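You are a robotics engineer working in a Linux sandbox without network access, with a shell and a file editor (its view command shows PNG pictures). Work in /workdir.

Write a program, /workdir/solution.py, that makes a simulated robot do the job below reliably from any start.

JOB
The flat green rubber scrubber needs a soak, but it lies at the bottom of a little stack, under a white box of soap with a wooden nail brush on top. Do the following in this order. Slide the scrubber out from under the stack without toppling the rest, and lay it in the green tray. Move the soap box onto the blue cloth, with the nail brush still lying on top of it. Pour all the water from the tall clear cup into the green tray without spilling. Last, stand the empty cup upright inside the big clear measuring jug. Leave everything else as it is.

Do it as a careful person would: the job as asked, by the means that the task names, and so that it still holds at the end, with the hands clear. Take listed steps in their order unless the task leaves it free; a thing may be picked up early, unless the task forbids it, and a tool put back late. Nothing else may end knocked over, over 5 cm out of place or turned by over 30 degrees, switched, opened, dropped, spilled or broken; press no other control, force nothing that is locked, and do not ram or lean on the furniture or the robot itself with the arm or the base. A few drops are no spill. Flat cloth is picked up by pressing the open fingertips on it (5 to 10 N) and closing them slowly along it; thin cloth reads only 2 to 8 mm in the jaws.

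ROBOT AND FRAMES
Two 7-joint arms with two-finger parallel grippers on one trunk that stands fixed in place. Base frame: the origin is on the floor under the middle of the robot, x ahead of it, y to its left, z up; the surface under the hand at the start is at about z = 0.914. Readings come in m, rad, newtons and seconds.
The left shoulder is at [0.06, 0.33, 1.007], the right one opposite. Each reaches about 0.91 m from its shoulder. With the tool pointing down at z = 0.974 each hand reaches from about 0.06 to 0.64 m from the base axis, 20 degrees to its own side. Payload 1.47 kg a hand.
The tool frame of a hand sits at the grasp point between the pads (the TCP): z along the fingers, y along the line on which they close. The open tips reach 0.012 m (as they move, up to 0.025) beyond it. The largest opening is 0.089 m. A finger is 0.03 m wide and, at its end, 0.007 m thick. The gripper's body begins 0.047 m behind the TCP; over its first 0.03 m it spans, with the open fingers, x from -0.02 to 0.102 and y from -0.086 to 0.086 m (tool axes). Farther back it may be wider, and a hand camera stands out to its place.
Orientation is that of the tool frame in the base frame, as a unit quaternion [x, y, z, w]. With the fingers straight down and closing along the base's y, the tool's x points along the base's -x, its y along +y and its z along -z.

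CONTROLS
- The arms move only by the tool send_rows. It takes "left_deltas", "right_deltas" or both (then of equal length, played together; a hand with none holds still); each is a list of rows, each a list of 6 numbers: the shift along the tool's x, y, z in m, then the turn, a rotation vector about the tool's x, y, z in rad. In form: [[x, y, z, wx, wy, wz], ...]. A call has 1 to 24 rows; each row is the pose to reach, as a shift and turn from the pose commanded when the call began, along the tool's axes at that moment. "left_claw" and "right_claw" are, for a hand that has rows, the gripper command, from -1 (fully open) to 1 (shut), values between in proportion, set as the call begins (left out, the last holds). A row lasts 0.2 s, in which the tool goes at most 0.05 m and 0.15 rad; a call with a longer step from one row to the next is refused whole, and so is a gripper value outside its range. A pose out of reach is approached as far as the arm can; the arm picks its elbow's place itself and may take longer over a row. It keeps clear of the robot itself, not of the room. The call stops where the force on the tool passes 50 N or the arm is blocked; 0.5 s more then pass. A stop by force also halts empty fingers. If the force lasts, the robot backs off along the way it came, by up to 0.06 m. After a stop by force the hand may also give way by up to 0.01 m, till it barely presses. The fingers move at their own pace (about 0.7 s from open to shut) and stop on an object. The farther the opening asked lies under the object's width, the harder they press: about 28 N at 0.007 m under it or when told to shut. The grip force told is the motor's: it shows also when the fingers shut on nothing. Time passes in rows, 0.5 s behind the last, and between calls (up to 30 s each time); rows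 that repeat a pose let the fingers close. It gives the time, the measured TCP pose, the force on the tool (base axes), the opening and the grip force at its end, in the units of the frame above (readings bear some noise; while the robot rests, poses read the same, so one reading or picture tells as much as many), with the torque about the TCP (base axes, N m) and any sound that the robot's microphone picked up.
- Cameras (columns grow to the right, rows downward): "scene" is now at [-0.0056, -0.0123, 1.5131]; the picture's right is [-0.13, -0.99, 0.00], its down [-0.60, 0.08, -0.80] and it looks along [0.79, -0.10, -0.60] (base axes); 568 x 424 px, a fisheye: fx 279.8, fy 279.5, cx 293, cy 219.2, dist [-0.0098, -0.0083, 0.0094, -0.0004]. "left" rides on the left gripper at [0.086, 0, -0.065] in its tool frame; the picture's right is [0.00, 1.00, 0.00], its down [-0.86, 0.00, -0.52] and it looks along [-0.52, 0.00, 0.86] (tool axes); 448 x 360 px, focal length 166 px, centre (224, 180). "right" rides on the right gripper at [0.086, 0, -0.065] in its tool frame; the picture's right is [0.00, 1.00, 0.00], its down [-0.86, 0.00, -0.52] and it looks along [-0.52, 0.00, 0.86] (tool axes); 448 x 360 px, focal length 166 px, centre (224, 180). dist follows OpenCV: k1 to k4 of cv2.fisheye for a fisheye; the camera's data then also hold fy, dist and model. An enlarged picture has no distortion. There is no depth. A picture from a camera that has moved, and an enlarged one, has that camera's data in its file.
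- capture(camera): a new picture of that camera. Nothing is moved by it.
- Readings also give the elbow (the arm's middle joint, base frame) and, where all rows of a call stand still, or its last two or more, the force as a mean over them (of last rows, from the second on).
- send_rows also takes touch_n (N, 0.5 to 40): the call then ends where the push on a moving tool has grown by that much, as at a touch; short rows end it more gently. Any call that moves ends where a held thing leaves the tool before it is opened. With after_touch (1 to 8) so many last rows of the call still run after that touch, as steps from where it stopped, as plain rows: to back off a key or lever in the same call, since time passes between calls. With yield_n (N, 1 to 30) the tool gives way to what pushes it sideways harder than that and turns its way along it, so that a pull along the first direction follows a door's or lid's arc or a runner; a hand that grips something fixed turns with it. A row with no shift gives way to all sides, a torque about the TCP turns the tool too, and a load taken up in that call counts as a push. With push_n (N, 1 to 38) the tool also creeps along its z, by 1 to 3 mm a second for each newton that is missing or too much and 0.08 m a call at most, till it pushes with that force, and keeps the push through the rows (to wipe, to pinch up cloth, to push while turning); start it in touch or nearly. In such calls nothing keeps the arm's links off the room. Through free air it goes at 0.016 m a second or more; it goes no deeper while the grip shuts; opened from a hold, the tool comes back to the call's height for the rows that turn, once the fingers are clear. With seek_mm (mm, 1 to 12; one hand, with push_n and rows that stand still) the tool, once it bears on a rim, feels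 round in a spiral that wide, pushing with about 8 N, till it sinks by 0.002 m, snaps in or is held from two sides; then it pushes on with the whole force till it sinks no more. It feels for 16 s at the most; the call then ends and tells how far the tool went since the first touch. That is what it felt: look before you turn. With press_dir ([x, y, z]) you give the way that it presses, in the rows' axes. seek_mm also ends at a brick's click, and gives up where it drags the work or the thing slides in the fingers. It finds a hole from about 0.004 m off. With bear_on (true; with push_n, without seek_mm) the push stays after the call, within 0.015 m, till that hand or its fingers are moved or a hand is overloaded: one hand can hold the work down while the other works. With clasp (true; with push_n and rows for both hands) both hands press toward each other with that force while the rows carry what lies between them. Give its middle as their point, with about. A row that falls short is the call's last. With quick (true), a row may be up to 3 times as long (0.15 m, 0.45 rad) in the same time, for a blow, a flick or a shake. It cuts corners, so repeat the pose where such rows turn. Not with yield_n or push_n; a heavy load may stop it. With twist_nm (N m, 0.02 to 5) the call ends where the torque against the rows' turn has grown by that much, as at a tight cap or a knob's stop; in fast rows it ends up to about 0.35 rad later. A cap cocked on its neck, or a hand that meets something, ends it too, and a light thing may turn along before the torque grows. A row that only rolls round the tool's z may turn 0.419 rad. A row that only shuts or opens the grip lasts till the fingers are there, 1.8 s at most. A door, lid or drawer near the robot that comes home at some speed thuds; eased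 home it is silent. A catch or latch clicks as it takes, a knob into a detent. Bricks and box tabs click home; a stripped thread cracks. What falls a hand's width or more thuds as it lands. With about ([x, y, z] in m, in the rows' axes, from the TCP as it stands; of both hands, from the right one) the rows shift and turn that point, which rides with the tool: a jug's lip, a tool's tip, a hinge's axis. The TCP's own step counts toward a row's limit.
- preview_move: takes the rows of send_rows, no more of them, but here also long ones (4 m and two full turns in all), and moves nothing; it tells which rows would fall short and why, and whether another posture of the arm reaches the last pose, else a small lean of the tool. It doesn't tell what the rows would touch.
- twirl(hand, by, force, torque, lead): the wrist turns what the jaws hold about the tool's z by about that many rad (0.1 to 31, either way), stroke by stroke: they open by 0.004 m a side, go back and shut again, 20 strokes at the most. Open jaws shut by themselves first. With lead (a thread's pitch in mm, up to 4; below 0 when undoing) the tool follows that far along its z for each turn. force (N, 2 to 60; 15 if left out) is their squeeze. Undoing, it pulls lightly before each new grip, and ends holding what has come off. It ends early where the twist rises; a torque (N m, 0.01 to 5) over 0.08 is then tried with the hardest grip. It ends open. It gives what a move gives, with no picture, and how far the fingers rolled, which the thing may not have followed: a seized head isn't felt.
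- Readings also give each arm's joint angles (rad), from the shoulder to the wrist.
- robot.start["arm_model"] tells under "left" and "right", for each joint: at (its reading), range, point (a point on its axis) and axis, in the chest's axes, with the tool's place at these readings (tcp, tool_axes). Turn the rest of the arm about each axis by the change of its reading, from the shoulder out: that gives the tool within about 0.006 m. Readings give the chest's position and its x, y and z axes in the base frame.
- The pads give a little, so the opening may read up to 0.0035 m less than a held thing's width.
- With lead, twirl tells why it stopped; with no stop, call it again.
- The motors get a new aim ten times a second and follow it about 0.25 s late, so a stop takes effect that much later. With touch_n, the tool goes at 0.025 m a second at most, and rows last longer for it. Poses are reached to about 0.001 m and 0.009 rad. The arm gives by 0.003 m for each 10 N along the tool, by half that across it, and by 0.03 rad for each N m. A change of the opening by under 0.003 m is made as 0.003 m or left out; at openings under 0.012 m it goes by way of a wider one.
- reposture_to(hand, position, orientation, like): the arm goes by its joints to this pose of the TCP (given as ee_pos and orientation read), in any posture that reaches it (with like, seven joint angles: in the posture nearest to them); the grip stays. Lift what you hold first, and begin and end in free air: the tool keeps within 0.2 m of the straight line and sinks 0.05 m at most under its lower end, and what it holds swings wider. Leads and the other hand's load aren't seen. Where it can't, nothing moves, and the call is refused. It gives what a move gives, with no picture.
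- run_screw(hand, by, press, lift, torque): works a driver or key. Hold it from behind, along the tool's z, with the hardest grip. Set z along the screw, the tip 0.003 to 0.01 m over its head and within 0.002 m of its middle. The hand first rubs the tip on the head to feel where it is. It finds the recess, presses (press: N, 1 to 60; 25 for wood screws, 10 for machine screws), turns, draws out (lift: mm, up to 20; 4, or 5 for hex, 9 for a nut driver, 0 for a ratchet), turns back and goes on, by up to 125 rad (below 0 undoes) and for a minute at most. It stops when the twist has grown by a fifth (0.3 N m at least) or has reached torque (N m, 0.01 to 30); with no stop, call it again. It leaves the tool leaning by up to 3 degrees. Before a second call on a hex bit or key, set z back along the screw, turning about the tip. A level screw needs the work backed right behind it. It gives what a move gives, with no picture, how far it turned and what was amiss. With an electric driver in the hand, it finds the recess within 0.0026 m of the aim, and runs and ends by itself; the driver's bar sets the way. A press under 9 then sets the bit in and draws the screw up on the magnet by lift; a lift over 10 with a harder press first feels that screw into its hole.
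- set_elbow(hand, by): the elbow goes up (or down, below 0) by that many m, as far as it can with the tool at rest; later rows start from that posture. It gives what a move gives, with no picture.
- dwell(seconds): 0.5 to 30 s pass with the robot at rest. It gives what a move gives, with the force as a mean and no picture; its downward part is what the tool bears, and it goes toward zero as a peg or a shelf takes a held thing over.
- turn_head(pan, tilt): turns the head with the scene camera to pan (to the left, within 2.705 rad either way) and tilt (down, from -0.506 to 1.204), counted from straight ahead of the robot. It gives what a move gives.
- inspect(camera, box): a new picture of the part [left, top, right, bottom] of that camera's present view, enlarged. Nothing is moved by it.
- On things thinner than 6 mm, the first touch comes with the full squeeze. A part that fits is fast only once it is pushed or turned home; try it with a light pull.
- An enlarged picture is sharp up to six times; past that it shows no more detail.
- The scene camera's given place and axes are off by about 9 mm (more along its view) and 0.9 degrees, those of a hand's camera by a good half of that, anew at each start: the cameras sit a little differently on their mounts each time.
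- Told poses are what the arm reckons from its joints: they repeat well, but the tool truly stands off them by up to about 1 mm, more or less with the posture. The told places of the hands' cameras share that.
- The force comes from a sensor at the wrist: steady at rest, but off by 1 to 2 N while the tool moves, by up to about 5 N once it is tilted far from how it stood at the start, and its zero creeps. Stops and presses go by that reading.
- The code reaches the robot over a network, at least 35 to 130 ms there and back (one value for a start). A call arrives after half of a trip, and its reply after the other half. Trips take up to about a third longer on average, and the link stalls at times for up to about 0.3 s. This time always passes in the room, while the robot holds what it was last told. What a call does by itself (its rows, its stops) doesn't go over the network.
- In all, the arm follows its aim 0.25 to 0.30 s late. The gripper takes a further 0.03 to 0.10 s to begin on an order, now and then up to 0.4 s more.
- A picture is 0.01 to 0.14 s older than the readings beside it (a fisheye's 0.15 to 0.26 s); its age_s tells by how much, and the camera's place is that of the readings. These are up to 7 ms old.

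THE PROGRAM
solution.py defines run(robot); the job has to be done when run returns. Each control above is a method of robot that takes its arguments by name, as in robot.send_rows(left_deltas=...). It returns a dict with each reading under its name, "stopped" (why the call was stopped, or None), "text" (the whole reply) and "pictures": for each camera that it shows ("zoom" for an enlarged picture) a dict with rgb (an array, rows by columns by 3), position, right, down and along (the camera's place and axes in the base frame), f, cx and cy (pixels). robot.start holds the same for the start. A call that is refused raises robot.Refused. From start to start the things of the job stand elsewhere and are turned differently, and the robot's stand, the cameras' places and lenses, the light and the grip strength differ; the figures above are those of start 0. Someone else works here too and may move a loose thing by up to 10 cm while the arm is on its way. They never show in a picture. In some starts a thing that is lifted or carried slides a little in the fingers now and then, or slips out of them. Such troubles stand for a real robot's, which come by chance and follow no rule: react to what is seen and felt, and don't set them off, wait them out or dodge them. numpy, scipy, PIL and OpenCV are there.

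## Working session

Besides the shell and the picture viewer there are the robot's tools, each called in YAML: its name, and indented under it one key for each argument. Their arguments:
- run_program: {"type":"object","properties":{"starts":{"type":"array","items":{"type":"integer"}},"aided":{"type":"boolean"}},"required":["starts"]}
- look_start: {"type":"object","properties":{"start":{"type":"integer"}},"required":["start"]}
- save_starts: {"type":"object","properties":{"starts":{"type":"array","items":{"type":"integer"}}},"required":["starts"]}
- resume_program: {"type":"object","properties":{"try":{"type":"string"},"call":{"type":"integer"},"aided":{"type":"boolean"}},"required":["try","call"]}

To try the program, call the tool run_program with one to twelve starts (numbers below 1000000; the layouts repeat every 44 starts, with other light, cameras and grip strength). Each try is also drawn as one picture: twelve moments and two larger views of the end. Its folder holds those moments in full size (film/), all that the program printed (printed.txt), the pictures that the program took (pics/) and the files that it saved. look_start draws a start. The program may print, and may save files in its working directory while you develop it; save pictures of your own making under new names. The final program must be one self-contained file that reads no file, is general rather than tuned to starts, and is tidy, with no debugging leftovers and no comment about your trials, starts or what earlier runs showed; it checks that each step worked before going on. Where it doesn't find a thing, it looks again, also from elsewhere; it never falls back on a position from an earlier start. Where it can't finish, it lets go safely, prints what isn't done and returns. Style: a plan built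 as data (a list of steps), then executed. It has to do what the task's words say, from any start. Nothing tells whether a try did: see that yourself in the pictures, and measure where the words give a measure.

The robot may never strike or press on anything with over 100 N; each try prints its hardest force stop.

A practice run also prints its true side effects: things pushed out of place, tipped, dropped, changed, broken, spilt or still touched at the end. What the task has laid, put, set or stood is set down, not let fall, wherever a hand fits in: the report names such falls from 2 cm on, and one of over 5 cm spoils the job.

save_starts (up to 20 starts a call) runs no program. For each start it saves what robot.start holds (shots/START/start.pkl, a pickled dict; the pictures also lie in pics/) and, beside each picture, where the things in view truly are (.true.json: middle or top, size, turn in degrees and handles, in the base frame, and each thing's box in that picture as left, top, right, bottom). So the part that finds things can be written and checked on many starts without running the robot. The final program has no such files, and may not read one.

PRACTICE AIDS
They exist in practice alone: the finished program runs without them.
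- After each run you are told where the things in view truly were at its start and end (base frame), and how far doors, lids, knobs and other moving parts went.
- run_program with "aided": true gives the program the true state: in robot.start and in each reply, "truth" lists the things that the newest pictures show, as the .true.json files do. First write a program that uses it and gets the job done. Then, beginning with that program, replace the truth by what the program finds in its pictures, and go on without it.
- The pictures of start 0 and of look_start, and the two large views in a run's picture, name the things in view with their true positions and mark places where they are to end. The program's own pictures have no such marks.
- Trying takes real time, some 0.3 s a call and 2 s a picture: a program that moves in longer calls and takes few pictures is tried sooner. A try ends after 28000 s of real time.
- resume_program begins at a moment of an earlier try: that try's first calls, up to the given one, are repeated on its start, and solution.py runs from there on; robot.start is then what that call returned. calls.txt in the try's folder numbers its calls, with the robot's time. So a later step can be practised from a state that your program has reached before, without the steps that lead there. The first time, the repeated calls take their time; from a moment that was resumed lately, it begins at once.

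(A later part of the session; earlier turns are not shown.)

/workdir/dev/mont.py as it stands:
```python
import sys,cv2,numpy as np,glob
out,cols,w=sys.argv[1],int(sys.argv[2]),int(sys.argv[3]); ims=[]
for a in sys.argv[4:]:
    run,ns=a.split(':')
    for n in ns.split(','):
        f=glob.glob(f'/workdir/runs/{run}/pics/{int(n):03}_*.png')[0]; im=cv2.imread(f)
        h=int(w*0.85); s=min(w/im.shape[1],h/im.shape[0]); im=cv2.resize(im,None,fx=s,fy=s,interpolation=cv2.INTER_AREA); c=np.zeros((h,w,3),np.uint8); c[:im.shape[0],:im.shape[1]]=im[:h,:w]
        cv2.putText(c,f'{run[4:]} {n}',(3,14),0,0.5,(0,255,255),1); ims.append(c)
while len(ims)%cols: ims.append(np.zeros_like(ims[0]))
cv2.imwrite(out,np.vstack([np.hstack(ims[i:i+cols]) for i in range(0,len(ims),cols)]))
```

```bash
cd /workdir && sed -n 1300,1680p solution.py
```

```text
        del self.misses[self.trying]
        return hand

    def drag(self, hands, grasp, onward, goals):
        """Draws a flat thing along that cannot be gripped where it lies, with the shut fingertips pressed on it."""
        thing = self.scene.things[grasp.name]
        hand, goal = self.reach_for(hands, grasp, onward, goals)
        if not self.rig.lower(hand, 0.013):
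            raise Trouble(f"the {grasp.name} is not under the fingers")
        pos, rot = self.rig.aims[hand]
        way = at_height(onward(Hold.of(grasp.name, thing, pos, rot, 0), *goal)[-1].pos - pos, 0)
        self.rig.follow(hand, [(pos + part * way, rot) for part in np.linspace(-0.3, 1, 24).clip(0)], push=8)
        thing.pose = thing.pose + way
        self.withdraw(hand)

    def still_holds(self, hand):
        return hand in self.scene.holds and abs(self.rig.width(hand) - self.scene.holds[hand].width) < 0.006

    def bring(self, hand, leg, pace=0.02, guard=None):
        self.rig.move(hand, leg.pos, leg.rot, pace, guard)
        if not self.still_holds(hand):
            raise Trouble(f"the {leg.hold.name} has slipped")

    def carry(self, hand, onward, goals, target=None, legs=-1):
        """Brings what is held over its goal, following the target if that is moved; gives the goal chosen."""
        route_for = partial(onward, self.scene.holds[hand])
        for _ in range(ATTEMPTS):
            goal = self.planner.choose(hand, route_for, goals, self.scene.bodies())[0]
            for leg in route_for(*goal)[:legs]:
                self.bring(hand, leg)
            if target is None or self.scene.sight(hand, target) < 0.012:
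                return goal
        raise Trouble(f"the {target} does not stay in place")

    def place(self, hand, onward, goals, target=None, margin=0.016):
        goal = self.carry(hand, onward, goals, target)
        *_, above, down = onward(self.scene.holds[hand], *goal)
        self.bring(hand, above)
        self.land(hand, down, margin)

    def land(self, hand, down, margin=0.016):
        """Comes down to a little above the end of a leg, and from there feels the way."""
        self.bring(hand, replace(down, pos=down.pos + SLACK * UP), 0.006, guard=4)
        self.set_down(hand, SLACK, margin)

    def set_down(self, hand, height, margin):
        """Lowers what is held through about this height until it rests, and lets go."""
        if not self.rig.lower(hand, height + SLACK):
            raise Trouble(f"there is nothing under the {self.scene.holds[hand].name}")
        self.let_go(hand, self.rig.width(hand) + margin)
        self.withdraw(hand)

    def let_go(self, hand, opening=WIDEST):
        scene = self.scene
        if hand in scene.holds:
            scene.doubt |= not self.still_holds(hand)
            name = scene.holds[hand].name
            thing = scene.known()[name]
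            thing.floor = scene.floor_at(name, thing.base())
            del scene.holds[hand]
        if self.rig.width(hand) < opening - 0.003:
            self.rig.grip(hand, opening)

    def put_aside(self, hand, wish=None):
        """Stands what is held on a bare part of the counter."""
        name = self.scene.holds[hand].name
        thing = self.scene.known()[name]
        spots = self.scene.free_spots(name, thing.pose if wish is None else wish)
        goals = costs({index: 0.1 * index for index in range(len(spots))}, near(thing.pose[2], 100, 20, 0.1))
        self.place(hand, lambda hold, index, yaw: transfer(hold, thing, spots[index], yaw), goals)

    def withdraw(self, hand):
        """Draws an empty hand back and up, and parks it."""
        pos, rot = self.rig.aims[hand]

        def route_for(back, radius):
            clear = pos - back * rot[:, 2]
            return [Leg(clear, rot), Leg(self.rig.high_over(hand, clear, rot, radius), rot)]

        if pos[2] < HIGH - 0.005:
            options = costs({0.08: 0, 0.05: 0.01, 0.0: 0.02}, {0.6: 0, 0.52: 0.01, 0.42: 0.05})
            option = self.planner.choose(hand, route_for, options, self.scene.bodies(), strict=False)[0]
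            for leg, pace in zip(route_for(*option), (0.015, 0.04)):
                self.rig.move(hand, leg.pos, leg.rot, pace)
        self.let_go(hand)
        self.rig.go_home(hand)

    def clear_hands(self):
        """Sets down whatever is still held and parks both hands."""
        for hand in sorted(HANDS, key=lambda hand: -HANDS[hand] * self.rig.pose(hand)[0][1]):
            if self.still_holds(hand):
                with suppress(NoWay):
                    self.put_aside(hand)
            self.leave(hand)

    def leave(self, hand):
        """Lowers anything still held onto whatever lies under it, lets go and parks the hand."""
        if self.still_holds(hand):
            self.rig.lower(hand, self.rig.aims[hand][0][2] - COUNTER)
        if hand in self.scene.holds or self.rig.width(hand) > 0.01:
            self.let_go(hand)
        self.withdraw(hand)

    def stand_back(self):
        self.clear_hands()
        self.scene.refresh()

    def give_up(self):
        for hand in list(self.scene.holds):
            self.leave(hand)

    def survey(self):
        self.rig.face_counter()
        self.clear_hands()
        self.scene.survey()

    def surveyed(self):
        return self.scene.front_edge > 0

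    def slide_scrubber(self):
        """The left hand takes the weight of the box, so that it stays behind while the right hand pulls."""
        box, scrubber = self.scene.require("box", "scrubber")
        self.pick(("left",), HOLD_BOX)
        hold, height = self.scene.holds["left"], box.floor + 0.003
        self.scene.sight("left", "scrubber")
        self.bring("left", hold.leg(at_height(box.pose, height), box.pose[2]), 0.002)
        yaw = box.pose[2] + wrap(scrubber.pose[2] - 12 - box.pose[2], 180)
        try:
            self.ease_box(0.031, height, yaw)
            self.pull_scrubber()
            self.ease_box(0.11, height, yaw)
        except Trouble:
            self.leave("right")
            if self.still_holds("left"):
                self.scene.sight("left", "scrubber")
                if not self.scrubber_is_clear():
                    self.bring("left", hold.leg(at_height(scrubber.spot(0.009, -0.006, 0), height), yaw + 12), 0.005)
                self.set_down("left", height - COUNTER, 0.016)
            raise
        self.set_down("left", height - COUNTER, 0.016)

    def ease_box(self, distance, height, yaw):
        """Moves the held box back along the scrubber until their middles are at least this far apart."""
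        things = self.scene.known()
        box, scrubber = things["box"], things["scrubber"]
        back = max(distance - scrubber.flat(box.base()).real, 0)
        foot = at_height(box.pose, height) + turn_z(scrubber.pose[2]) @ [back, 0, 0]
        self.bring("left", self.scene.holds["left"].leg(foot, yaw), 0.004, guard=6)

    def pull_scrubber(self):
        """Pinches the scrubber's end, or drags it where there is no room for the open jaws."""
        things = self.scene.known()
        box, scrubber = things["box"], things["scrubber"]

        def pull(hold, veer):
            way = turn_z(scrubber.pose[2] + veer) @ [-1, 0, 0]
            room = (scrubber.pose[0] - self.scene.front_edge - 0.05) / max(-way[0], 0.01)
            length = np.clip(0.12 - scrubber.flat(box.base()).real, 0, max(room, 0))
            return [hold.leg(scrubber.base() + length * way, scrubber.pose[2], (*UNDERFOOT, "box"))]

        veers = costs(near(0, 20, 20, 0.3))
        with suppress(NoWay):
            self.pick(("right",), PINCH_SCRUBBER, pull, veers, limit=4.5)
        if self.still_holds("right"):
            route_for = partial(pull, self.scene.holds["right"])
            veer = self.planner.choose("right", route_for, veers, self.scene.bodies(), strict=False)[0]
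            self.bring("right", route_for(*veer)[0], 0.005, guard=12)
            self.let_go("right")
            return self.withdraw("right")
        for _ in range(3):
            self.drag(("right",), PRESS_SCRUBBER_END, pull, veers)
            self.scene.sight("left", "scrubber")
            if scrubber.flat(box.base()).real > 0.09:
                return
        raise Trouble("the scrubber does not follow the fingers")

    def scrubber_is_clear(self):
        things = self.scene.known()
        return things["box"].level(things["scrubber"].corners()).min() > 0.005

    def scrubber_is_out(self):
        self.scene.require("box", "scrubber")
        return self.scrubber_is_clear()

    def lay_scrubber(self):
        scrubber, tray = self.scene.require("scrubber", "tray")

        def onward(hold, yaw):
            return transfer(hold, scrubber, tray.spot(0, 0, tray.deck), yaw)

        goals = costs(near(scrubber.pose[2], 90, 30))
        try:
            hand = self.pick(self.hands_for(scrubber), LIFT_SCRUBBER, onward, goals)
        except NoWay:
            self.draw_into_the_open(scrubber)
        else:
            self.place(hand, onward, goals, "tray")

    def draw_into_the_open(self, scrubber):
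        ends = np.array([scrubber.base() + 0.045 * turn_z(bearing)[:, 0] for bearing in range(0, 360, 15)])
        end = ends[np.minimum(self.scene.room("scrubber", ends), ends[:, 0] - self.scene.front_edge - 0.02).argmax()]
        self.drag(self.hands_for(scrubber), PRESS_SCRUBBER,
                  lambda hold: [hold.leg(end, scrubber.pose[2], tuple(self.scene.bodies()) + UNDERFOOT)], {(): 0})

    def scrubber_in_tray(self):
        scrubber, tray = self.scene.require("scrubber", "tray")
        return tray.level(scrubber.corners()).max() < 0.003

    def move_box(self):
        box, cloth = self.scene.require("box", "cloth")

        def onward(hold, yaw, short):
            return transfer(hold, box, cloth.spot(0, 0, cloth.deck) - [*short, 0], yaw)

        shorts = {(0, 0): 0, (0.025, 0): 0.1, (0.05, 0): 0.3, (0.05, 0.035): 0.5, (0.055, -0.04): 0.6}
        goals = costs(near(box.pose[2], 120, 30, 0.1), shorts)
        try:
            hand = self.pick(("left", "right"), LIFT_BOX, onward, goals)
        except NoWay:
            self.pass_box(box, self.hands_for(cloth)[0])
        else:
            self.place(hand, onward, goals, "cloth")

    def pass_box(self, box, taker):
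        """Where no hand reaches both the box and the cloth, the box is first stood near the taker's arm and end-on to it."""
        spots = self.scene.free_spots("box", np.array([self.scene.front_edge + 0.08, 0]), 12)
        yaws = near(box.pose[2] + wrap(45 * HANDS[taker] - box.pose[2], 180), 40, 20, 0.3)
        goals = costs({index: 10 * apart(spot, self.rig.arms[taker].shoulder) for index, spot in enumerate(spots)}, yaws)

        def onward(hold, index, yaw):
            return transfer(hold, box, spots[index], yaw)

        self.place(self.pick(self.hands_for(box), LIFT_BOX, onward, goals), onward, goals)

    def box_on_cloth(self):
        box, cloth = self.scene.require("box", "cloth")
        return cloth.level(box.corners()).max() < -0.01

    def pour(self):
        cup, tray = self.scene.require("cup", "tray")

        def onward(hold, yaw, sense):
            return [hold.leg(at_height(cup.pose, CARRY), cup.pose[2], UNDERFOOT),
                    *(tipped(hold, tray, yaw, sense * roll) for roll in (0.1, 45, 75, 100, 125))]

        goals = costs(near(cup.pose[2], 100, 25, 0.1), {1: 0, -1: 0})
        hand = self.pick(self.hands_for(cup), LIFT_CUP, onward, goals)
        yaw, sense = self.carry(hand, onward, goals, "tray", legs=2)
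        if self.tip(hand, yaw, sense) < 0.3:
            self.tip(hand, yaw, sense)
        self.put_aside(hand, self.scene.middle())

    def tip(self, hand, yaw, sense):
        """Turns the cup mouth down over the tray, lets it drain and rights it; tells how much weight it lost."""
        def roll_through(rolls, pause):
            legs = [tipped(self.scene.holds[hand], self.scene.things["tray"], yaw, sense * roll) for roll in rolls]
            self.rig.sweep(hand, [(leg.pos, leg.rot, 0.045) for leg in legs])
            self.rig.call("dwell", seconds=pause)

        before = self.rig.weight(hand)
        roll_through(np.r_[0.1:60:5, 60:125.1:2], 4)
        self.poured = self.still_holds(hand)
        roll_through(np.r_[120:0:-7, 0.1], 0.5)
        return before - self.rig.weight(hand)

    def cup_is_empty(self):
        return self.poured

    def turn_over(self, grasp, retell, name, limit=np.inf):
        """Lifts a thing, turns it over a bare place as retell has it, and sets it down there as the thing named."""
        scene, thing = self.scene, self.scene.things[grasp.name]
        spots = scene.free_spots(grasp.name, scene.middle())

        def onward(hold, index, yaw):
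            spot, down = spots[index], retell(hold).leg(spots[index], yaw, UNDERFOOT)
            return [hold.leg(at_height(thing.pose, CARRY), thing.pose[2], UNDERFOOT),
                    hold.leg(at_height(spot, CARRY + 0.05), twist(down.rot @ hold.axes)), down.hold.leg(at_height(spot, CARRY), yaw), down]

        goals = costs({index: 0.1 * index for index in range(len(spots))}, near(thing.pose[2], 175, 35, 0.1))
        in_the_open = any(apart(thing.pose, spot) < 0.02 for spot in spots)
        hand = self.pick(self.hands_for(thing), grasp, onward, goals, np.inf if in_the_open else limit)
        down = onward(scene.holds[hand], *self.carry(hand, onward, goals))[-1]
        scene.holds[hand], thing.pose = replace(down.hold, name=name), None
        self.land(hand, down)

    def right_cup(self, attitude):
        """One move toward standing the cup up: an upturned one is laid down, one in a tight place is laid in the open."""
        if attitude == "upturned cup":
            return self.turn_over(LIFT_UPTURNED_CUP, as_lying, "fallen cup")
        try:
            self.turn_over(RAISE_FALLEN_CUP, as_standing, "cup", limit=1.2)
        except NoWay:
            self.put_aside(self.pick(self.hands_for(self.scene.things[attitude]), FETCH_FALLEN_CUP), self.scene.middle())

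    def stand_cup(self):
        """The cup goes at the usual height as far as the jug's side, and only there up and over the rim."""
        attitude = self.scene.attitude("cup", "fallen cup", "upturned cup")
        if attitude != "cup":
            return self.right_cup(attitude)
        cup, jug = self.scene.require("cup", "jug")

        def onward(hold, yaw):
            goal, low, high = jug.spot(0, 0, jug.deck), max(CARRY, cup.floor), COUNTER + JUG.height + SLACK + 0.005
            beside = goal + (cup.base() - goal) * 0.17 / max(apart(cup.pose, goal), 0.17)
            return [hold.leg(at_height(cup.pose, low), cup.pose[2], UNDERFOOT), hold.leg(at_height(beside, low), yaw),
                    hold.leg(at_height(beside, high), yaw), hold.leg(at_height(goal, high), yaw),
                    hold.leg(goal, yaw, (*UNDERFOOT, "jug", "handle"))]

        goals = costs(near(cup.pose[2], 90, 30, 0.1))
        self.place(self.pick(self.hands_for(jug), HANG_CUP, onward, goals), onward, goals, "jug", margin=0.0065)
        self.cup_lowered = True

    def cup_in_jug(self):
        """Two of three signs: the cup stands nowhere else, it was felt to reach the jug's floor, its rim shows in the jug."""
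        jug, = self.scene.require("jug")
        views = [self.rig.look(camera, jug.spot(0, 0, JUG.height), 0.09) for camera in ("scene", self.hands_for(jug)[0])]
        rim = CUP.rim_strength(views, jug.floor + jug.deck, around(jug.pose, (0.02, 0.02, 0), (0.001, 0.001, 1)))
        return sum(("cup" not in self.scene.seen, self.cup_lowered, rim > 0.8)) >= 2

    def put_back(self):
        if not self.scrubber_in_tray():
            self.lay_scrubber()
        elif not self.box_on_cloth():
            self.move_box()

    def all_in_place(self):
        return self.scrubber_in_tray() and self.box_on_cloth()

    @staticmethod
    def hands_for(thing):
        return sorted(HANDS, key=lambda hand: -HANDS[hand] * thing.pose[1])


@dataclass(frozen=True)
class Step:
    name: str
    act: Callable
    done: Callable


PLAN = [
    Step("look over the counter", Job.survey, Job.surveyed),
    Step("slide the scrubber out from under the stack", Job.slide_scrubber, Job.scrubber_is_out),
    Step("lay the scrubber in the tray", Job.lay_scrubber, Job.scrubber_in_tray),
    Step("move the soap box with the brush onto the cloth", Job.move_box, Job.box_on_cloth),
    Step("pour the water into the tray", Job.pour, Job.cup_is_empty),
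    Step("stand the cup in the jug", Job.stand_cup, Job.cup_in_jug),
    Step("see that the scrubber and the box have stayed in place", Job.put_back, Job.all_in_place),
]


def attempt(job, action, name):
    """Tells whether an action ran through without any fault and without answering False."""
    try:
        return action(job) in (None, True)
    except Exception as fault:
        print(f"{name}: {fault}")
        return False


def carry_out(job, step):
    """Tries a step until it is seen to be done; each try ends with the hands clear and a fresh look."""
    for _ in range(ATTEMPTS):
        attempt(job, step.act, step.name)
        if not any(attempt(job, Job.stand_back, step.name) for _ in range(ATTEMPTS)):
            break
        if attempt(job, step.done, step.name):
            return True
    return False


def run(robot):
    job = Job(robot)
    for index, step in enumerate(PLAN):
        if not carry_out(job, step):
            attempt(job, Job.give_up, step.name)
            print("Not done: " + "; ".join(later.name for later in PLAN[index:]))
            return
    print("The job is done.")
```

run_program:
  starts: [50,51,52,57,58,60,61,64]

```text
start 50: the simulator could not run this start; take another

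start 51: the program ran to its end; ended at 555 s after 277 calls; force stops 0; side effects: none; picture: runs/042_start51/film.png
truly, at the start (base frame, m): silicone scrubber middle [0.5, -0.199, 0.921], turned -90.0 degrees; peg tray top [0.418, 0.069, 0.918], turned -138.0 degrees; soap box middle [0.509, -0.205, 0.944], turned -90.0 degrees; face cloth middle [0.731, 0.028, 0.917], its own corners [[0.596, 0.166, 0.918], [0.593, -0.097, 0.917], [0.858, -0.104, 0.916], [0.862, 0.158, 0.919]], 100% lying open; tall plastic cup middle [0.606, 0.472, 0.987], turned 155.0 degrees; peg tray middle [0.418, 0.069, 0.934], turned -138.0 degrees; jug top [0.418, -0.346, 0.918], turned -85.0 degrees; nail brush middle [0.509, -0.205, 0.978], turned -90.0 degrees; measuring jug middle [0.42, -0.361, 0.986], turned -85.0 degrees
truly, at the end (base frame, m): silicone scrubber middle [0.417, 0.068, 0.925], turned -91.0 degrees; peg tray top [0.418, 0.069, 0.918], turned -138.0 degrees; soap box middle [0.683, 0.025, 0.936], turned 13.0 degrees; face cloth middle [0.731, 0.028, 0.917], its own corners [[0.596, 0.166, 0.918], [0.593, -0.097, 0.917], [0.858, -0.104, 0.916], [0.862, 0.158, 0.919]], 100% lying open; tall plastic cup middle [0.418, -0.345, 0.991], turned 155.0 degrees; peg tray middle [0.418, 0.069, 0.934], turned -138.0 degrees; jug top [0.418, -0.346, 0.918], turned -85.0 degrees; measuring jug middle [0.42, -0.361, 0.986], turned -85.0 degrees; worn sponge middle [0.624, -0.555, 0.925]; striped sport socks middle [0.65, -0.32, 0.941]; sponge middle [0.66, 0.35, 0.93]; sink stopper middle [0.62, 0.23, 0.928], turned -90.0 degrees; striped sport socks middle [0.66, -0.2, 0.941]; powder scoop middle [0.77, -0.5, 0.935], turned -10.0 degrees; scrubbing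 brush middle [0.79, 0.333, 0.956], turned -82.0 degrees
truly, parts that move: tumble dryer water tank slides from 0 (shut) to 200 (open) mm: 0 at the start, 0 to 0 on the way, 0 at the end; top drawer slides from 0 (shut) to 420 (open) mm: 0 at the start, 0 to 0 on the way, 0 at the end; kitchen scale tare button slides from 0 (shut) to 2 (open) mm: -0 at the start, -0 to -0 on the way, -0 at the end; tumble dryer program dial turns from 0 (shut) to 315 (open) degrees: 0 at the start, 0 to 0 on the way, 0 at the end; tumble dryer start button slides from 0 (shut) to 2 (open) mm: -0 at the start, -0 to -0 on the way, -0 at the end; tumble dryer power button slides from 0 (shut) to 2 (open) mm: -0 at the start, -0 to -0 on the way, -0 at the end; spray bottle trigger turns from 0 (shut) to 20 (open) degrees: -0 at the start, -0 to -0 on the way, -0 at the end; washer start button slides from 0 (shut) to 3 (open) mm: -0 at the start, -0 to -0 on the way, -0 at the end
slide the scrubber out from under the stack: the right hand fell short
The job is done.

start 52: the program ran to its end; ended at 547 s after 273 calls; force stops 0; side effects: none; picture: runs/042_start52/film.png
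truly, at the start (base frame, m): silicone scrubber middle [0.5, -0.199, 0.921], turned -90.0 degrees; peg tray top [0.419, 0.05, 0.918], turned -82.0 degrees; soap box middle [0.509, -0.205, 0.944], turned -90.0 degrees; face cloth middle [0.731, 0.028, 0.917], its own corners [[0.596, 0.166, 0.918], [0.593, -0.096, 0.917], [0.858, -0.104, 0.916], [0.862, 0.159, 0.919]], 100% lying open; tall plastic cup middle [0.435, 0.23, 0.987], turned -145.0 degrees; peg tray middle [0.419, 0.05, 0.934], turned -82.0 degrees; jug top [0.451, -0.471, 0.918], turned -97.0 degrees; measuring jug middle [0.449, -0.486, 0.986], turned -97.0 degrees; nail brush middle [0.509, -0.205, 0.978], turned -90.0 degrees; sink stopper middle [0.62, 0.23, 0.928], turned -90.0 degrees; striped sport socks middle [0.65, -0.32, 0.941]
truly, at the end (base frame, m): silicone scrubber middle [0.419, 0.05, 0.925], turned -90.0 degrees; peg tray top [0.419, 0.05, 0.918], turned -82.0 degrees; soap box middle [0.685, 0.026, 0.936], turned -137.0 degrees; face cloth middle [0.731, 0.028, 0.917], its own corners [[0.596, 0.166, 0.918], [0.593, -0.096, 0.917], [0.858, -0.104, 0.916], [0.862, 0.159, 0.919]], 100% lying open; tall plastic cup middle [0.454, -0.474, 0.991], turned 155.0 degrees; peg tray middle [0.419, 0.05, 0.934], turned -82.0 degrees; jug top [0.452, -0.472, 0.918], turned -98.0 degrees; measuring jug middle [0.45, -0.486, 0.986], turned -98.0 degrees; worn sponge middle [0.624, -0.555, 0.925]; striped sport socks middle [0.65, -0.32, 0.941]; sponge middle [0.66, 0.35, 0.93]; sink stopper middle [0.62, 0.23, 0.928], turned -90.0 degrees; striped sport socks middle [0.66, -0.2, 0.941]; powder scoop middle [0.77, -0.5, 0.935], turned -10.0 degrees; scrubbing brush middle [0.79, 0.333, 0.956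], turned -82.0 degrees
truly, parts that move: tumble dryer water tank slides from 0 (shut) to 200 (open) mm: 0 at the start, 0 to 0 on the way, 0 at the end; top drawer slides from 0 (shut) to 420 (open) mm: 0 at the start, 0 to 0 on the way, 0 at the end; kitchen scale tare button slides from 0 (shut) to 2 (open) mm: -0 at the start, -0 to -0 on the way, -0 at the end; tumble dryer program dial turns from 0 (shut) to 315 (open) degrees: 0 at the start, 0 to 0 on the way, 0 at the end; tumble dryer start button slides from 0 (shut) to 2 (open) mm: -0 at the start, -0 to -0 on the way, -0 at the end; tumble dryer power button slides from 0 (shut) to 2 (open) mm: -0 at the start, -0 to -0 on the way, -0 at the end; spray bottle trigger turns from 0 (shut) to 20 (open) degrees: -0 at the start, -0 to -0 on the way, -0 at the end
The job is done.

start 57: the program ran to its end; ended at 1505 s after 737 calls; force stops 0; side effects: rinse cup tipped; picture: runs/042_start57/film.png
truly, at the start (base frame, m): silicone scrubber middle [0.45, -0.149, 0.921], turned -90.0 degrees; peg tray top [0.393, 0.178, 0.918], turned -117.0 degrees; soap box middle [0.459, -0.155, 0.944], turned -90.0 degrees; face cloth middle [0.681, 0.078, 0.917], its own corners [[0.546, 0.216, 0.918], [0.543, -0.047, 0.917], [0.808, -0.054, 0.916], [0.812, 0.209, 0.919]], 100% lying open; tall plastic cup middle [0.417, 0.478, 0.987], turned -167.0 degrees; peg tray middle [0.393, 0.178, 0.934], turned -117.0 degrees; jug top [0.419, -0.375, 0.918], turned -23.0 degrees; nail brush middle [0.459, -0.155, 0.978], turned -90.0 degrees; measuring jug middle [0.432, -0.381, 0.986], turned -23.0 degrees; striped sport socks middle [0.61, -0.15, 0.941]
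truly, at the end (base frame, m): silicone scrubber middle [0.392, 0.179, 0.925], turned -75.0 degrees; peg tray top [0.393, 0.178, 0.918], turned -117.0 degrees; soap box middle [0.659, 0.077, 0.936], turned -105.0 degrees; face cloth middle [0.681, 0.078, 0.917], its own corners [[0.546, 0.216, 0.918], [0.543, -0.047, 0.917], [0.808, -0.054, 0.916], [0.812, 0.209, 0.919]], 100% lying open; tall plastic cup middle [0.421, -0.126, 0.946], turned -112.0 degrees; peg tray middle [0.393, 0.178, 0.934], turned -117.0 degrees; jug top [0.414, -0.377, 0.918], turned -20.0 degrees; measuring jug middle [0.428, -0.382, 0.986], turned -20.0 degrees; worn sponge middle [0.574, -0.505, 0.925]; sponge middle [0.61, 0.4, 0.93]; striped sport socks middle [0.6, -0.27, 0.941]; sink stopper middle [0.57, 0.28, 0.928], turned -90.0 degrees; powder scoop middle [0.72, -0.45, 0.935], turned -10.0 degrees; scrubbing brush middle [0.74, 0.383, 0.956], turned -82.0 degrees; striped sport socks middle [0.61, -0.15, 0.941]
truly, parts that move: tumble dryer water tank slides from 0 (shut) to 200 (open) mm: 0 at the start, 0 to 0 on the way, 0 at the end; kitchen scale tare button slides from 0 (shut) to 2 (open) mm: -0 at the start, -0 to -0 on the way, -0 at the end; top drawer slides from 0 (shut) to 420 (open) mm: 0 at the start, 0 to 0 on the way, 0 at the end; tumble dryer program dial turns from 0 (shut) to 315 (open) degrees: 0 at the start, 0 to 0 on the way, 0 at the end; spray bottle trigger turns from 0 (shut) to 20 (open) degrees: -0 at the start, -0 to -0 on the way, -0 at the end
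lay the scrubber in the tray: the scrubber has been moved
lay the scrubber in the tray: stopped in row 9 (right hand): the held thing left the tool; the commanded pose is now the measured one
lay the scrubber in the tray: stopped in row 9 (right hand): the held thing left the tool; the commanded pose is now the measured one
lay the scrubber in the tray: stopped in row 12 (right hand): the held thing left the tool; the commanded pose is now the measured one
stand the cup in the jug: stopped in row 7 (right hand): the held thing left the tool; the commanded pose is now the measured one
stand the cup in the jug: stopped in row 7 (right hand): the held thing left the tool; the commanded pose is now the measured one
stand the cup in the jug: no clear way for the left hand
stand the cup in the jug: no clear way for the left hand
stand the cup in the jug: no clear way for the left hand
stand the cup in the jug: no clear way for the left hand
stand the cup in the jug: no clear way for the left hand
stand the cup in the jug: no clear way for the left hand
stand the cup in the jug: no clear way for the left hand
Not done: stand the cup in the jug; see that the scrubber and the box have stayed in place

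start 58: the program ran to its end; ended at 538 s after 273 calls; force stops 0; side effects: none; picture: runs/042_start58/film.png
truly, at the start (base frame, m): silicone scrubber middle [0.55, -0.099, 0.921], turned -90.0 degrees; peg tray top [0.523, 0.121, 0.918], turned -11.0 degrees; soap box middle [0.559, -0.105, 0.944], turned -90.0 degrees; face cloth middle [0.782, 0.128, 0.917], its own corners [[0.646, 0.266, 0.918], [0.643, 0.003, 0.917], [0.908, -0.004, 0.916], [0.912, 0.258, 0.919]], 100% lying open; tall plastic cup middle [0.58, 0.591, 0.987], turned 74.0 degrees; peg tray middle [0.523, 0.121, 0.934], turned -11.0 degrees; jug top [0.434, -0.497, 0.918], turned -106.0 degrees; nail brush middle [0.559, -0.105, 0.978], turned -90.0 degrees; striped sport socks middle [0.71, -0.1, 0.941]
truly, at the end (base frame, m): silicone scrubber middle [0.524, 0.12, 0.925], turned -90.0 degrees; peg tray top [0.523, 0.121, 0.918], turned -11.0 degrees; soap box middle [0.758, 0.127, 0.936], turned -20.0 degrees; face cloth middle [0.782, 0.128, 0.917], its own corners [[0.646, 0.266, 0.918], [0.643, 0.003, 0.917], [0.908, -0.004, 0.916], [0.912, 0.258, 0.919]], 100% lying open; tall plastic cup middle [0.433, -0.496, 0.991], turned 96.0 degrees; peg tray middle [0.523, 0.121, 0.934], turned -11.0 degrees; jug top [0.434, -0.497, 0.918], turned -106.0 degrees; measuring jug middle [0.43, -0.511, 0.986], turned -106.0 degrees; worn sponge middle [0.674, -0.455, 0.925]; sink stopper middle [0.67, 0.33, 0.928], turned -90.0 degrees; sponge middle [0.71, 0.45, 0.93]; striped sport socks middle [0.7, -0.22, 0.941]; tumble dryer program dial middle [0.436, 0.407, 0.776], turned to 0.0 degrees (shut 0.0, open 315.0)
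truly, parts that move: tumble dryer program dial turns from 0 (shut) to 315 (open) degrees: 0 at the start, 0 to 0 on the way, 0 at the end; tumble dryer water tank slides from 0 (shut) to 200 (open) mm: 0 at the start, 0 to 0 on the way, 0 at the end; top drawer slides from 0 (shut) to 420 (open) mm: 0 at the start, 0 to 0 on the way, 0 at the end; kitchen scale tare button slides from 0 (shut) to 2 (open) mm: -0 at the start, -0 to -0 on the way, -0 at the end; tumble dryer start button slides from 0 (shut) to 2 (open) mm: -0 at the start, -0 to -0 on the way, -0 at the end; tumble dryer power button slides from 0 (shut) to 2 (open) mm: -0 at the start, -0 to -0 on the way, -0 at the end; spray bottle trigger turns from 0 (shut) to 20 (open) degrees: -0 at the start, -0 to -0 on the way, -0 at the end; washer start button slides from 0 (shut) to 3 (open) mm: -0 at the start, -0 to -0 on the way, -0 at the end
The job is done.

start 60: the program ran to its end; ended at 757 s after 379 calls; force stops 0; side effects: none; picture: runs/042_start60/film.png
truly, at the start (base frame, m): silicone scrubber middle [0.5, -0.099, 0.921], turned -90.0 degrees; peg tray top [0.4, 0.203, 0.918], turned 80.0 degrees; soap box middle [0.509, -0.105, 0.944], turned -90.0 degrees; face cloth middle [0.732, 0.128, 0.917], its own corners [[0.596, 0.266, 0.918], [0.593, 0.003, 0.917], [0.858, -0.004, 0.916], [0.862, 0.258, 0.919]], 100% lying open; tall plastic cup middle [0.402, 0.537, 0.987], turned 169.0 degrees; peg tray middle [0.4, 0.203, 0.934], turned 80.0 degrees; jug top [0.404, -0.442, 0.918], turned 72.0 degrees; nail brush middle [0.509, -0.105, 0.978], turned -90.0 degrees
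truly, at the end (base frame, m): silicone scrubber middle [0.402, 0.202, 0.925], turned -98.0 degrees; peg tray top [0.4, 0.203, 0.918], turned 80.0 degrees; soap box middle [0.714, 0.122, 0.936], turned -25.0 degrees; face cloth middle [0.73, 0.127, 0.917], its own corners [[0.594, 0.265, 0.918], [0.592, 0.002, 0.917], [0.858, -0.004, 0.916], [0.86, 0.258, 0.919]], 100% lying open; tall plastic cup middle [0.404, -0.444, 0.991], turned 144.0 degrees; peg tray middle [0.4, 0.203, 0.934], turned 80.0 degrees; jug top [0.404, -0.442, 0.918], turned 72.0 degrees; measuring jug middle [0.409, -0.428, 0.986], turned 72.0 degrees; worn sponge middle [0.624, -0.455, 0.925]; sponge middle [0.66, 0.45, 0.93]; sink stopper middle [0.62, 0.33, 0.928], turned -90.0 degrees; striped sport socks middle [0.65, -0.22, 0.941]; powder scoop middle [0.77, -0.4, 0.935], turned -10.0 degrees; scrubbing brush middle [0.79, 0.433, 0.956], turned -82.0 degrees; tumble dryer program dial middle [0.386, 0.407, 0.776], turned to 0.0 degrees (shut 0.0, open 315.0)
truly, parts that move: tumble dryer program dial turns from 0 (shut) to 315 (open) degrees: 0 at the start, 0 to 0 on the way, 0 at the end; top drawer slides from 0 (shut) to 420 (open) mm: 0 at the start, 0 to 0 on the way, 0 at the end; kitchen scale tare button slides from 0 (shut) to 2 (open) mm: -0 at the start, -0 to -0 on the way, -0 at the end; tumble dryer start button slides from 0 (shut) to 2 (open) mm: -0 at the start, -0 to -0 on the way, -0 at the end; tumble dryer power button slides from 0 (shut) to 2 (open) mm: -0 at the start, -0 to -0 on the way, -0 at the end; spray bottle trigger turns from 0 (shut) to 20 (open) degrees: -0 at the start, -0 to -0 on the way, -0 at the end; tumble dryer water tank slides from 0 (shut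) to 200 (open) mm: 0 at the start, 0 to 0 on the way, 0 at the end; washer start button slides from 0 (shut) to 3 (open) mm: -0 at the start, -0 to -0 on the way, -0 at the end
lay the scrubber in the tray: the scrubber has been moved
move the soap box with the brush onto the cloth: stopped in row 6 (left hand): the held thing left the tool; the commanded pose is now the measured one
move the soap box with the brush onto the cloth: stopped in row 19 (left hand): the held thing left the tool; the commanded pose is now the measured one
The job is done.

start 61: the program ran to its end; ended at 558 s after 273 calls; force stops 0; side effects: none; picture: runs/042_start61/film.png
truly, at the start (base frame, m): silicone scrubber middle [0.5, -0.149, 0.921], turned -90.0 degrees; peg tray top [0.443, 0.099, 0.918], turned -105.0 degrees; soap box middle [0.509, -0.155, 0.944], turned -90.0 degrees; face cloth middle [0.731, 0.078, 0.917], its own corners [[0.596, 0.216, 0.918], [0.593, -0.047, 0.917], [0.858, -0.054, 0.916], [0.862, 0.208, 0.919]], 100% lying open; tall plastic cup middle [0.5, 0.498, 0.987], turned -64.0 degrees; peg tray middle [0.443, 0.099, 0.934], turned -105.0 degrees; jug top [0.493, -0.381, 0.918], turned -9.0 degrees; nail brush middle [0.509, -0.155, 0.978], turned -90.0 degrees; measuring jug middle [0.507, -0.383, 0.986], turned -9.0 degrees; striped sport socks middle [0.66, -0.15, 0.941]; striped sport socks middle [0.65, -0.27, 0.941]
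truly, at the end (base frame, m): silicone scrubber middle [0.442, 0.099, 0.925], turned -90.0 degrees; peg tray top [0.443, 0.099, 0.918], turned -105.0 degrees; soap box middle [0.732, 0.076, 0.936], turned -38.0 degrees; face cloth middle [0.732, 0.078, 0.917], its own corners [[0.596, 0.216, 0.918], [0.593, -0.047, 0.917], [0.858, -0.054, 0.916], [0.862, 0.208, 0.919]], 100% lying open; tall plastic cup middle [0.492, -0.381, 0.991], turned -129.0 degrees; peg tray middle [0.443, 0.099, 0.934], turned -105.0 degrees; jug top [0.493, -0.381, 0.918], turned -9.0 degrees; measuring jug middle [0.507, -0.383, 0.986], turned -9.0 degrees; worn sponge middle [0.624, -0.505, 0.925]; sponge middle [0.66, 0.4, 0.93]; sink stopper middle [0.62, 0.28, 0.928], turned -90.0 degrees; striped sport socks middle [0.65, -0.27, 0.941]; powder scoop middle [0.77, -0.45, 0.935], turned -10.0 degrees; scrubbing brush middle [0.79, 0.383, 0.956], turned -82.0 degrees
truly, parts that move: tumble dryer program dial turns from 0 (shut) to 315 (open) degrees: 0 at the start, 0 to 0 on the way, 0 at the end; tumble dryer water tank slides from 0 (shut) to 200 (open) mm: 0 at the start, 0 to 0 on the way, 0 at the end; top drawer slides from 0 (shut) to 420 (open) mm: 0 at the start, 0 to 0 on the way, 0 at the end; kitchen scale tare button slides from 0 (shut) to 2 (open) mm: -0 at the start, -0 to -0 on the way, -0 at the end; tumble dryer start button slides from 0 (shut) to 2 (open) mm: -0 at the start, -0 to -0 on the way, -0 at the end; tumble dryer power button slides from 0 (shut) to 2 (open) mm: -0 at the start, -0 to -0 on the way, -0 at the end; spray bottle trigger turns from 0 (shut) to 20 (open) degrees: -0 at the start, -0 to -0 on the way, -0 at the end; washer start button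 slides from 0 (shut) to 3 (open) mm: -0 at the start, -0 to -0 on the way, -0 at the end
The job is done.

start 64: the program ran to its end; ended at 554 s after 273 calls; force stops 0; side effects: none; picture: runs/042_start64/film.png
truly, at the start (base frame, m): silicone scrubber middle [0.5, -0.149, 0.921], turned -90.0 degrees; peg tray top [0.397, 0.054, 0.918], turned -8.0 degrees; soap box middle [0.509, -0.155, 0.944], turned -90.0 degrees; face cloth middle [0.731, 0.078, 0.917], its own corners [[0.596, 0.216, 0.918], [0.593, -0.047, 0.917], [0.858, -0.054, 0.916], [0.862, 0.208, 0.919]], 100% lying open; tall plastic cup middle [0.373, 0.524, 0.987], turned 98.0 degrees; peg tray middle [0.397, 0.054, 0.934], turned -8.0 degrees; jug top [0.413, -0.374, 0.918], turned -147.0 degrees; nail brush middle [0.509, -0.155, 0.978], turned -90.0 degrees; measuring jug middle [0.401, -0.382, 0.986], turned -147.0 degrees
truly, at the end (base frame, m): silicone scrubber middle [0.396, 0.054, 0.925], turned -91.0 degrees; peg tray top [0.397, 0.054, 0.918], turned -8.0 degrees; soap box middle [0.735, 0.076, 0.936], turned -38.0 degrees; face cloth middle [0.731, 0.078, 0.917], its own corners [[0.596, 0.216, 0.918], [0.593, -0.047, 0.917], [0.858, -0.054, 0.916], [0.862, 0.208, 0.919]], 100% lying open; tall plastic cup middle [0.412, -0.373, 0.991], turned 0.0 degrees; peg tray middle [0.397, 0.054, 0.934], turned -8.0 degrees; jug top [0.413, -0.374, 0.918], turned -147.0 degrees; measuring jug middle [0.401, -0.382, 0.986], turned -147.0 degrees; worn sponge middle [0.624, -0.505, 0.925]; sponge middle [0.66, 0.4, 0.93]; sink stopper middle [0.62, 0.28, 0.928], turned -90.0 degrees; striped sport socks middle [0.65, -0.27, 0.941]; powder scoop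 middle [0.77, -0.45, 0.935], turned -10.0 degrees; scrubbing brush middle [0.79, 0.383, 0.956], turned -82.0 degrees
truly, parts that move: tumble dryer program dial turns from 0 (shut) to 315 (open) degrees: 0 at the start, 0 to 0 on the way, 0 at the end; tumble dryer water tank slides from 0 (shut) to 200 (open) mm: 0 at the start, 0 to 0 on the way, 0 at the end; top drawer slides from 0 (shut) to 420 (open) mm: 0 at the start, 0 to 0 on the way, 0 at the end; kitchen scale tare button slides from 0 (shut) to 2 (open) mm: -0 at the start, -0 to -0 on the way, -0 at the end; tumble dryer power button slides from 0 (shut) to 2 (open) mm: -0 at the start, -0 to -0 on the way, -0 at the end; spray bottle trigger turns from 0 (shut) to 20 (open) degrees: -0 at the start, -0 to -0 on the way, -0 at the end; washer start button slides from 0 (shut) to 3 (open) mm: -0 at the start, -0 to -0 on the way, -0 at the end
The job is done.
```

```bash
cd /workdir; A=""; B=""; for s in 51 52 57 58 60 61 64; do n=$(ls runs/042_start$s/pics/*.png | tail -1 | xargs basename | cut -c1-3); echo $s $n $(ls runs/042_start$s/pics/*.png | tail -8 | xargs -n1 basename); n=$((10#$n)); if [ $s != 57 ]; then A="$A 042_start$s:$((n-4)),$((n-2))"; fi; done; python3 dev/mont.py dev/end42.png 4 400 $A; cat dev/replay.py | head -80; cat dev/offline.py | head -120
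```

```text
51 313 306_zoom.png 307_zoom.png 308_zoom.png 309_zoom.png 310_zoom.png 311_zoom.png 312_zoom.png 313_zoom.png
52 309 302_zoom.png 303_zoom.png 304_zoom.png 305_zoom.png 306_zoom.png 307_zoom.png 308_zoom.png 309_zoom.png
57 792 768_zoom.png 769_zoom.png 787_zoom.png 788_zoom.png 789_zoom.png 790_zoom.png 791_zoom.png 792_zoom.png
58 308 301_zoom.png 302_zoom.png 303_zoom.png 304_zoom.png 305_zoom.png 306_zoom.png 307_zoom.png 308_zoom.png
60 420 413_zoom.png 414_zoom.png 415_zoom.png 416_zoom.png 417_zoom.png 418_zoom.png 419_zoom.png 420_zoom.png
61 310 303_zoom.png 304_zoom.png 305_zoom.png 306_zoom.png 307_zoom.png 308_zoom.png 309_zoom.png 310_zoom.png
64 310 303_zoom.png 304_zoom.png 305_zoom.png 306_zoom.png 307_zoom.png 308_zoom.png 309_zoom.png 310_zoom.png
"""re-runs the saved finds of runs: replay.py [names=cup,jug] runs..."""
import sys,pickle,time,os
exec(''.join(open(f'/workdir/dev/{p}.py').read()+'\n\n' for p in 'p0_head p1_camera p2_find p3_arm p4_rig p5_plan p6_scene p7_job'.split()))
def loadview(run,n):
    d=pickle.load(open(f'/workdir/runs/{run}/v{n:03}.pkl','rb'))
    v=View(d['camera'],{**d['pic'],'rgb':cv2.imdecode(d['pic']['rgb'],1)[...,::-1]},d['mount']); v.free=cv2.imdecode(d['free'],0).astype(np.float32)/255; v.number=n; return v
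def finds(run):
    with open(f'/workdir/runs/{run}/finds.pkl','rb') as f:
        while True:
            try: yield pickle.load(f)
            except EOFError: return
def scene_of(d,run=None):
    s=Scene(None)
    if run:
        s.clutter=Clutter(cv2.imread(f'/workdir/runs/{run}/clutter.png',0)[::-1,::-1]/2500); s.front_edge=float([l for l in open(f'/workdir/runs/{run}/log.txt') if l.startswith('  edge')][0].split()[1])
    for n,(p,fl) in d['before'].items():
        if n in s.things: s.things[n].pose=None if p is None else p.copy(); s.things[n].floor=fl
    s.holds={i:type('H',(),{'name':n}) for i,n in enumerate(d['held'])}
    s.known=lambda:{n:t for n,t in s.things.items() if t.pose is not None}
    return s
Q=[]
for c in (Prism,Vessel):
    def w(f):
        def g(self,*a):
            r=f(self,*a); Q.append(r); return r
        return g
    c.search=w(c.search)
if __name__=='__main__':
    names=os.environ.get('N','box,scrubber,tray,cloth,cup,jug').split(',')
    for run in sys.argv[1:]:
        for d in list(finds(run))[:int(os.environ.get('M',999))]:
            if d['name'] not in names: continue
            s=scene_of(d); Q.clear(); V=[loadview(run,n) for n in d['views']]; t=time.time(); ok=s.find(d['name'],V); T=d['truth'].get(d['name'])
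            print(run,d['name'],d['views'],ok,[round(float(q[1]),2) for q in Q],None if T is None else (np.round((Q[-1][0][:2]-T[:2])*1000,1).tolist(),round(float(wrap(Q[-1][0][2]-T[3],s.things[d['name']].look.period)),1)),f'{time.time()-t:.1f}s')
"""dry run of the plan on the arm model: python3 dev/offline.py starts..."""
import sys,json,pickle,time,glob,os
exec(''.join(open(f'/workdir/dev/{p}.py').read()+'\n\n' for p in 'p0_head p1_camera p2_find p3_arm p4_rig p5_plan p6_scene p7_job'.split()))
NAMES={'silicone scrubber':'scrubber','soap box':'box','peg tray':'tray','face cloth':'cloth','tall plastic cup':'cup','jug':'jug'}
def layout(s):
    T=[]
    for f in glob.glob(f'/workdir/shots/{s}/pics/*.true.json'): T+=json.load(open(f))['things']
    if os.path.exists(f'/workdir/runs/009_start{s}/truth.pkl'): T+=pickle.load(open(f'/workdir/runs/009_start{s}/truth.pkl','rb'))
    o={}; socks=[]
    for t in T:
        k=NAMES.get(t['name'])
        if k: o[k]=np.array([*t.get('centre',t.get('top'))[:2],0 if k in('cup','jug','cloth') else wrap(t.get('yaw',0)+90,180)])
        if 'sock' in t['name']: socks.append(t['centre'])
    return o,socks
class Fake:
    class Refused(Exception): pass
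    def __init__(s,st):
        s.arms={h:Arm(st['arm_model'][h],np.array(st['chest position'])) for h in HANDS}; s.q={h:np.array(st[h+'_joint angles']) for h in HANDS}; s.w={h:WIDEST for h in HANDS}; s.start={**st,**s.read()}; s.start['pictures']=st['pictures']; s.f=-3
    def read(s):
        r={'stopped':None}
        for h in s.q:
            p,R=s.arms[h].pose(s.q[h][None]); r.update({h+'_ee_pos':p[0],h+'_orientation':Rot.from_matrix(R[0]).as_quat(),h+'_grip_width':s.w[h],h+'_joint angles':s.q[h].copy()})
        return r
    def send_rows(s,**k):
        for h in s.q:
            if h+'_claw' in k: s.w[h]=(1-k[h+'_claw'])/2*WIDEST; s.w[h]+=0.012*(0.001<s.w[h]<0.063)
            if h+'_deltas' in k:
                p,R=s.arms[h].pose(s.q[h][None]); D=np.array(k[h+'_deltas']); assert len(D)<=24
                E=np.vstack([np.zeros(6),D]); assert np.linalg.norm(np.diff(E[:,:3],axis=0),axis=1).max()<0.05 and (Rot.from_rotvec(E[:-1,3:]).inv()*Rot.from_rotvec(E[1:,3:])).magnitude().max()<0.15
                for row in D:
                    q,e=s.arms[h].track(s.q[h][None],p+R[0]@row[:3],R@Rot.from_rotvec(row[3:]).as_matrix(),4); s.q[h]=q[0]
        return s.read()
    def reposture_to(s,hand,position,orientation,like):
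        s.q[hand]=s.arms[hand].track(np.array([like]),np.array([position]),Rot.from_quat([orientation]).as_matrix(),5)[0][0]; return s.read()
    def dwell(s,**k): return s.read()
def lower(self,hand,depth):
    pos,rot=self.aims[hand]; self.move(hand,pos-UP*(depth-SLACK),rot); return True
Rig.face_counter=lambda s:None
Rig.lower=lower
W=[3]
def weight(self,hand): W[0]-=1; return W[0]
Rig.weight=weight
def survey(self):
    o,socks=CUR
    for k,v in o.items(): self.things[k].pose=v.copy()
    self.front_edge=EDGE; plan=grid(*FLOOR_PLAN); self.clutter=Clutter(np.maximum(np.min([np.linalg.norm(plan[...,:2]-c[:2],axis=2) for c in socks+[[2,2]]],0)-0.045,0))
Scene.survey=survey
def find(self,name,views,**kw):
    if name=='cup' and self.things['jug'].level(self.things['cup'].base())<0: return False
    return True
Vessel.rim_strength=lambda *a:0; Job.cup_in_jug=lambda s:s.cup_lowered; Rig.look=lambda *a:None; Scene.find=find; Scene.overview=lambda s:[1]; Scene.sight=lambda s,h,n:0
_choose=Planner.choose
def choose(self,hand,route_for,options,bodies,swing=False,strict=True,limit=np.inf):
    t=time.time(); name=getattr(route_for,'__qualname__',None) or route_for.func.__qualname__
    try: key,q=_choose(self,hand,route_for,options,bodies,swing,strict,limit)
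    except Trouble:
        least,keys,index=self.last; print('   FAIL',hand,name,'leg',index,{k:f'{(v>0).mean():.2f}/{v.max():.3f}' for k,v in least.items() if (v<=0).any()}); raise
    least,keys,best,cost,n,qe=self.last
    wanted={"reach": 0.0015, "range": 0.3, "stretch": 0.4, "pace": 0.25,'room':.025,'other arm':.03,**{k:b.wanted for k,b in bodies.items()}}
    if VERB and (swing or VERB>1 or cost>3): print(f'   {hand:5} {name.split(".")[1][:8]:8} {json.dumps(key,default=float)} c={cost:.2f} {n}/{len(keys)} {time.time()-t:.1f}s',{k:round(float(v[best]),3) for k,v in least.items() if v[best]<wanted[k]*.8})
    return key,q
Planner.choose=choose
VERB=int(os.environ.get('V',1))
if __name__=='__main__':
    for s in map(int,sys.argv[1:]):
        CUR=layout(s); print('== start',s,{k:np.round(v,2).tolist() for k,v in CUR[0].items()})
        if len(CUR[0])<6: continue
        EDGE=CUR[0]['box'][0]-0.2
        ATTEMPTS=2; run(Fake(pickle.load(open(f'/workdir/shots/{s}/start.pkl','rb'))))
```

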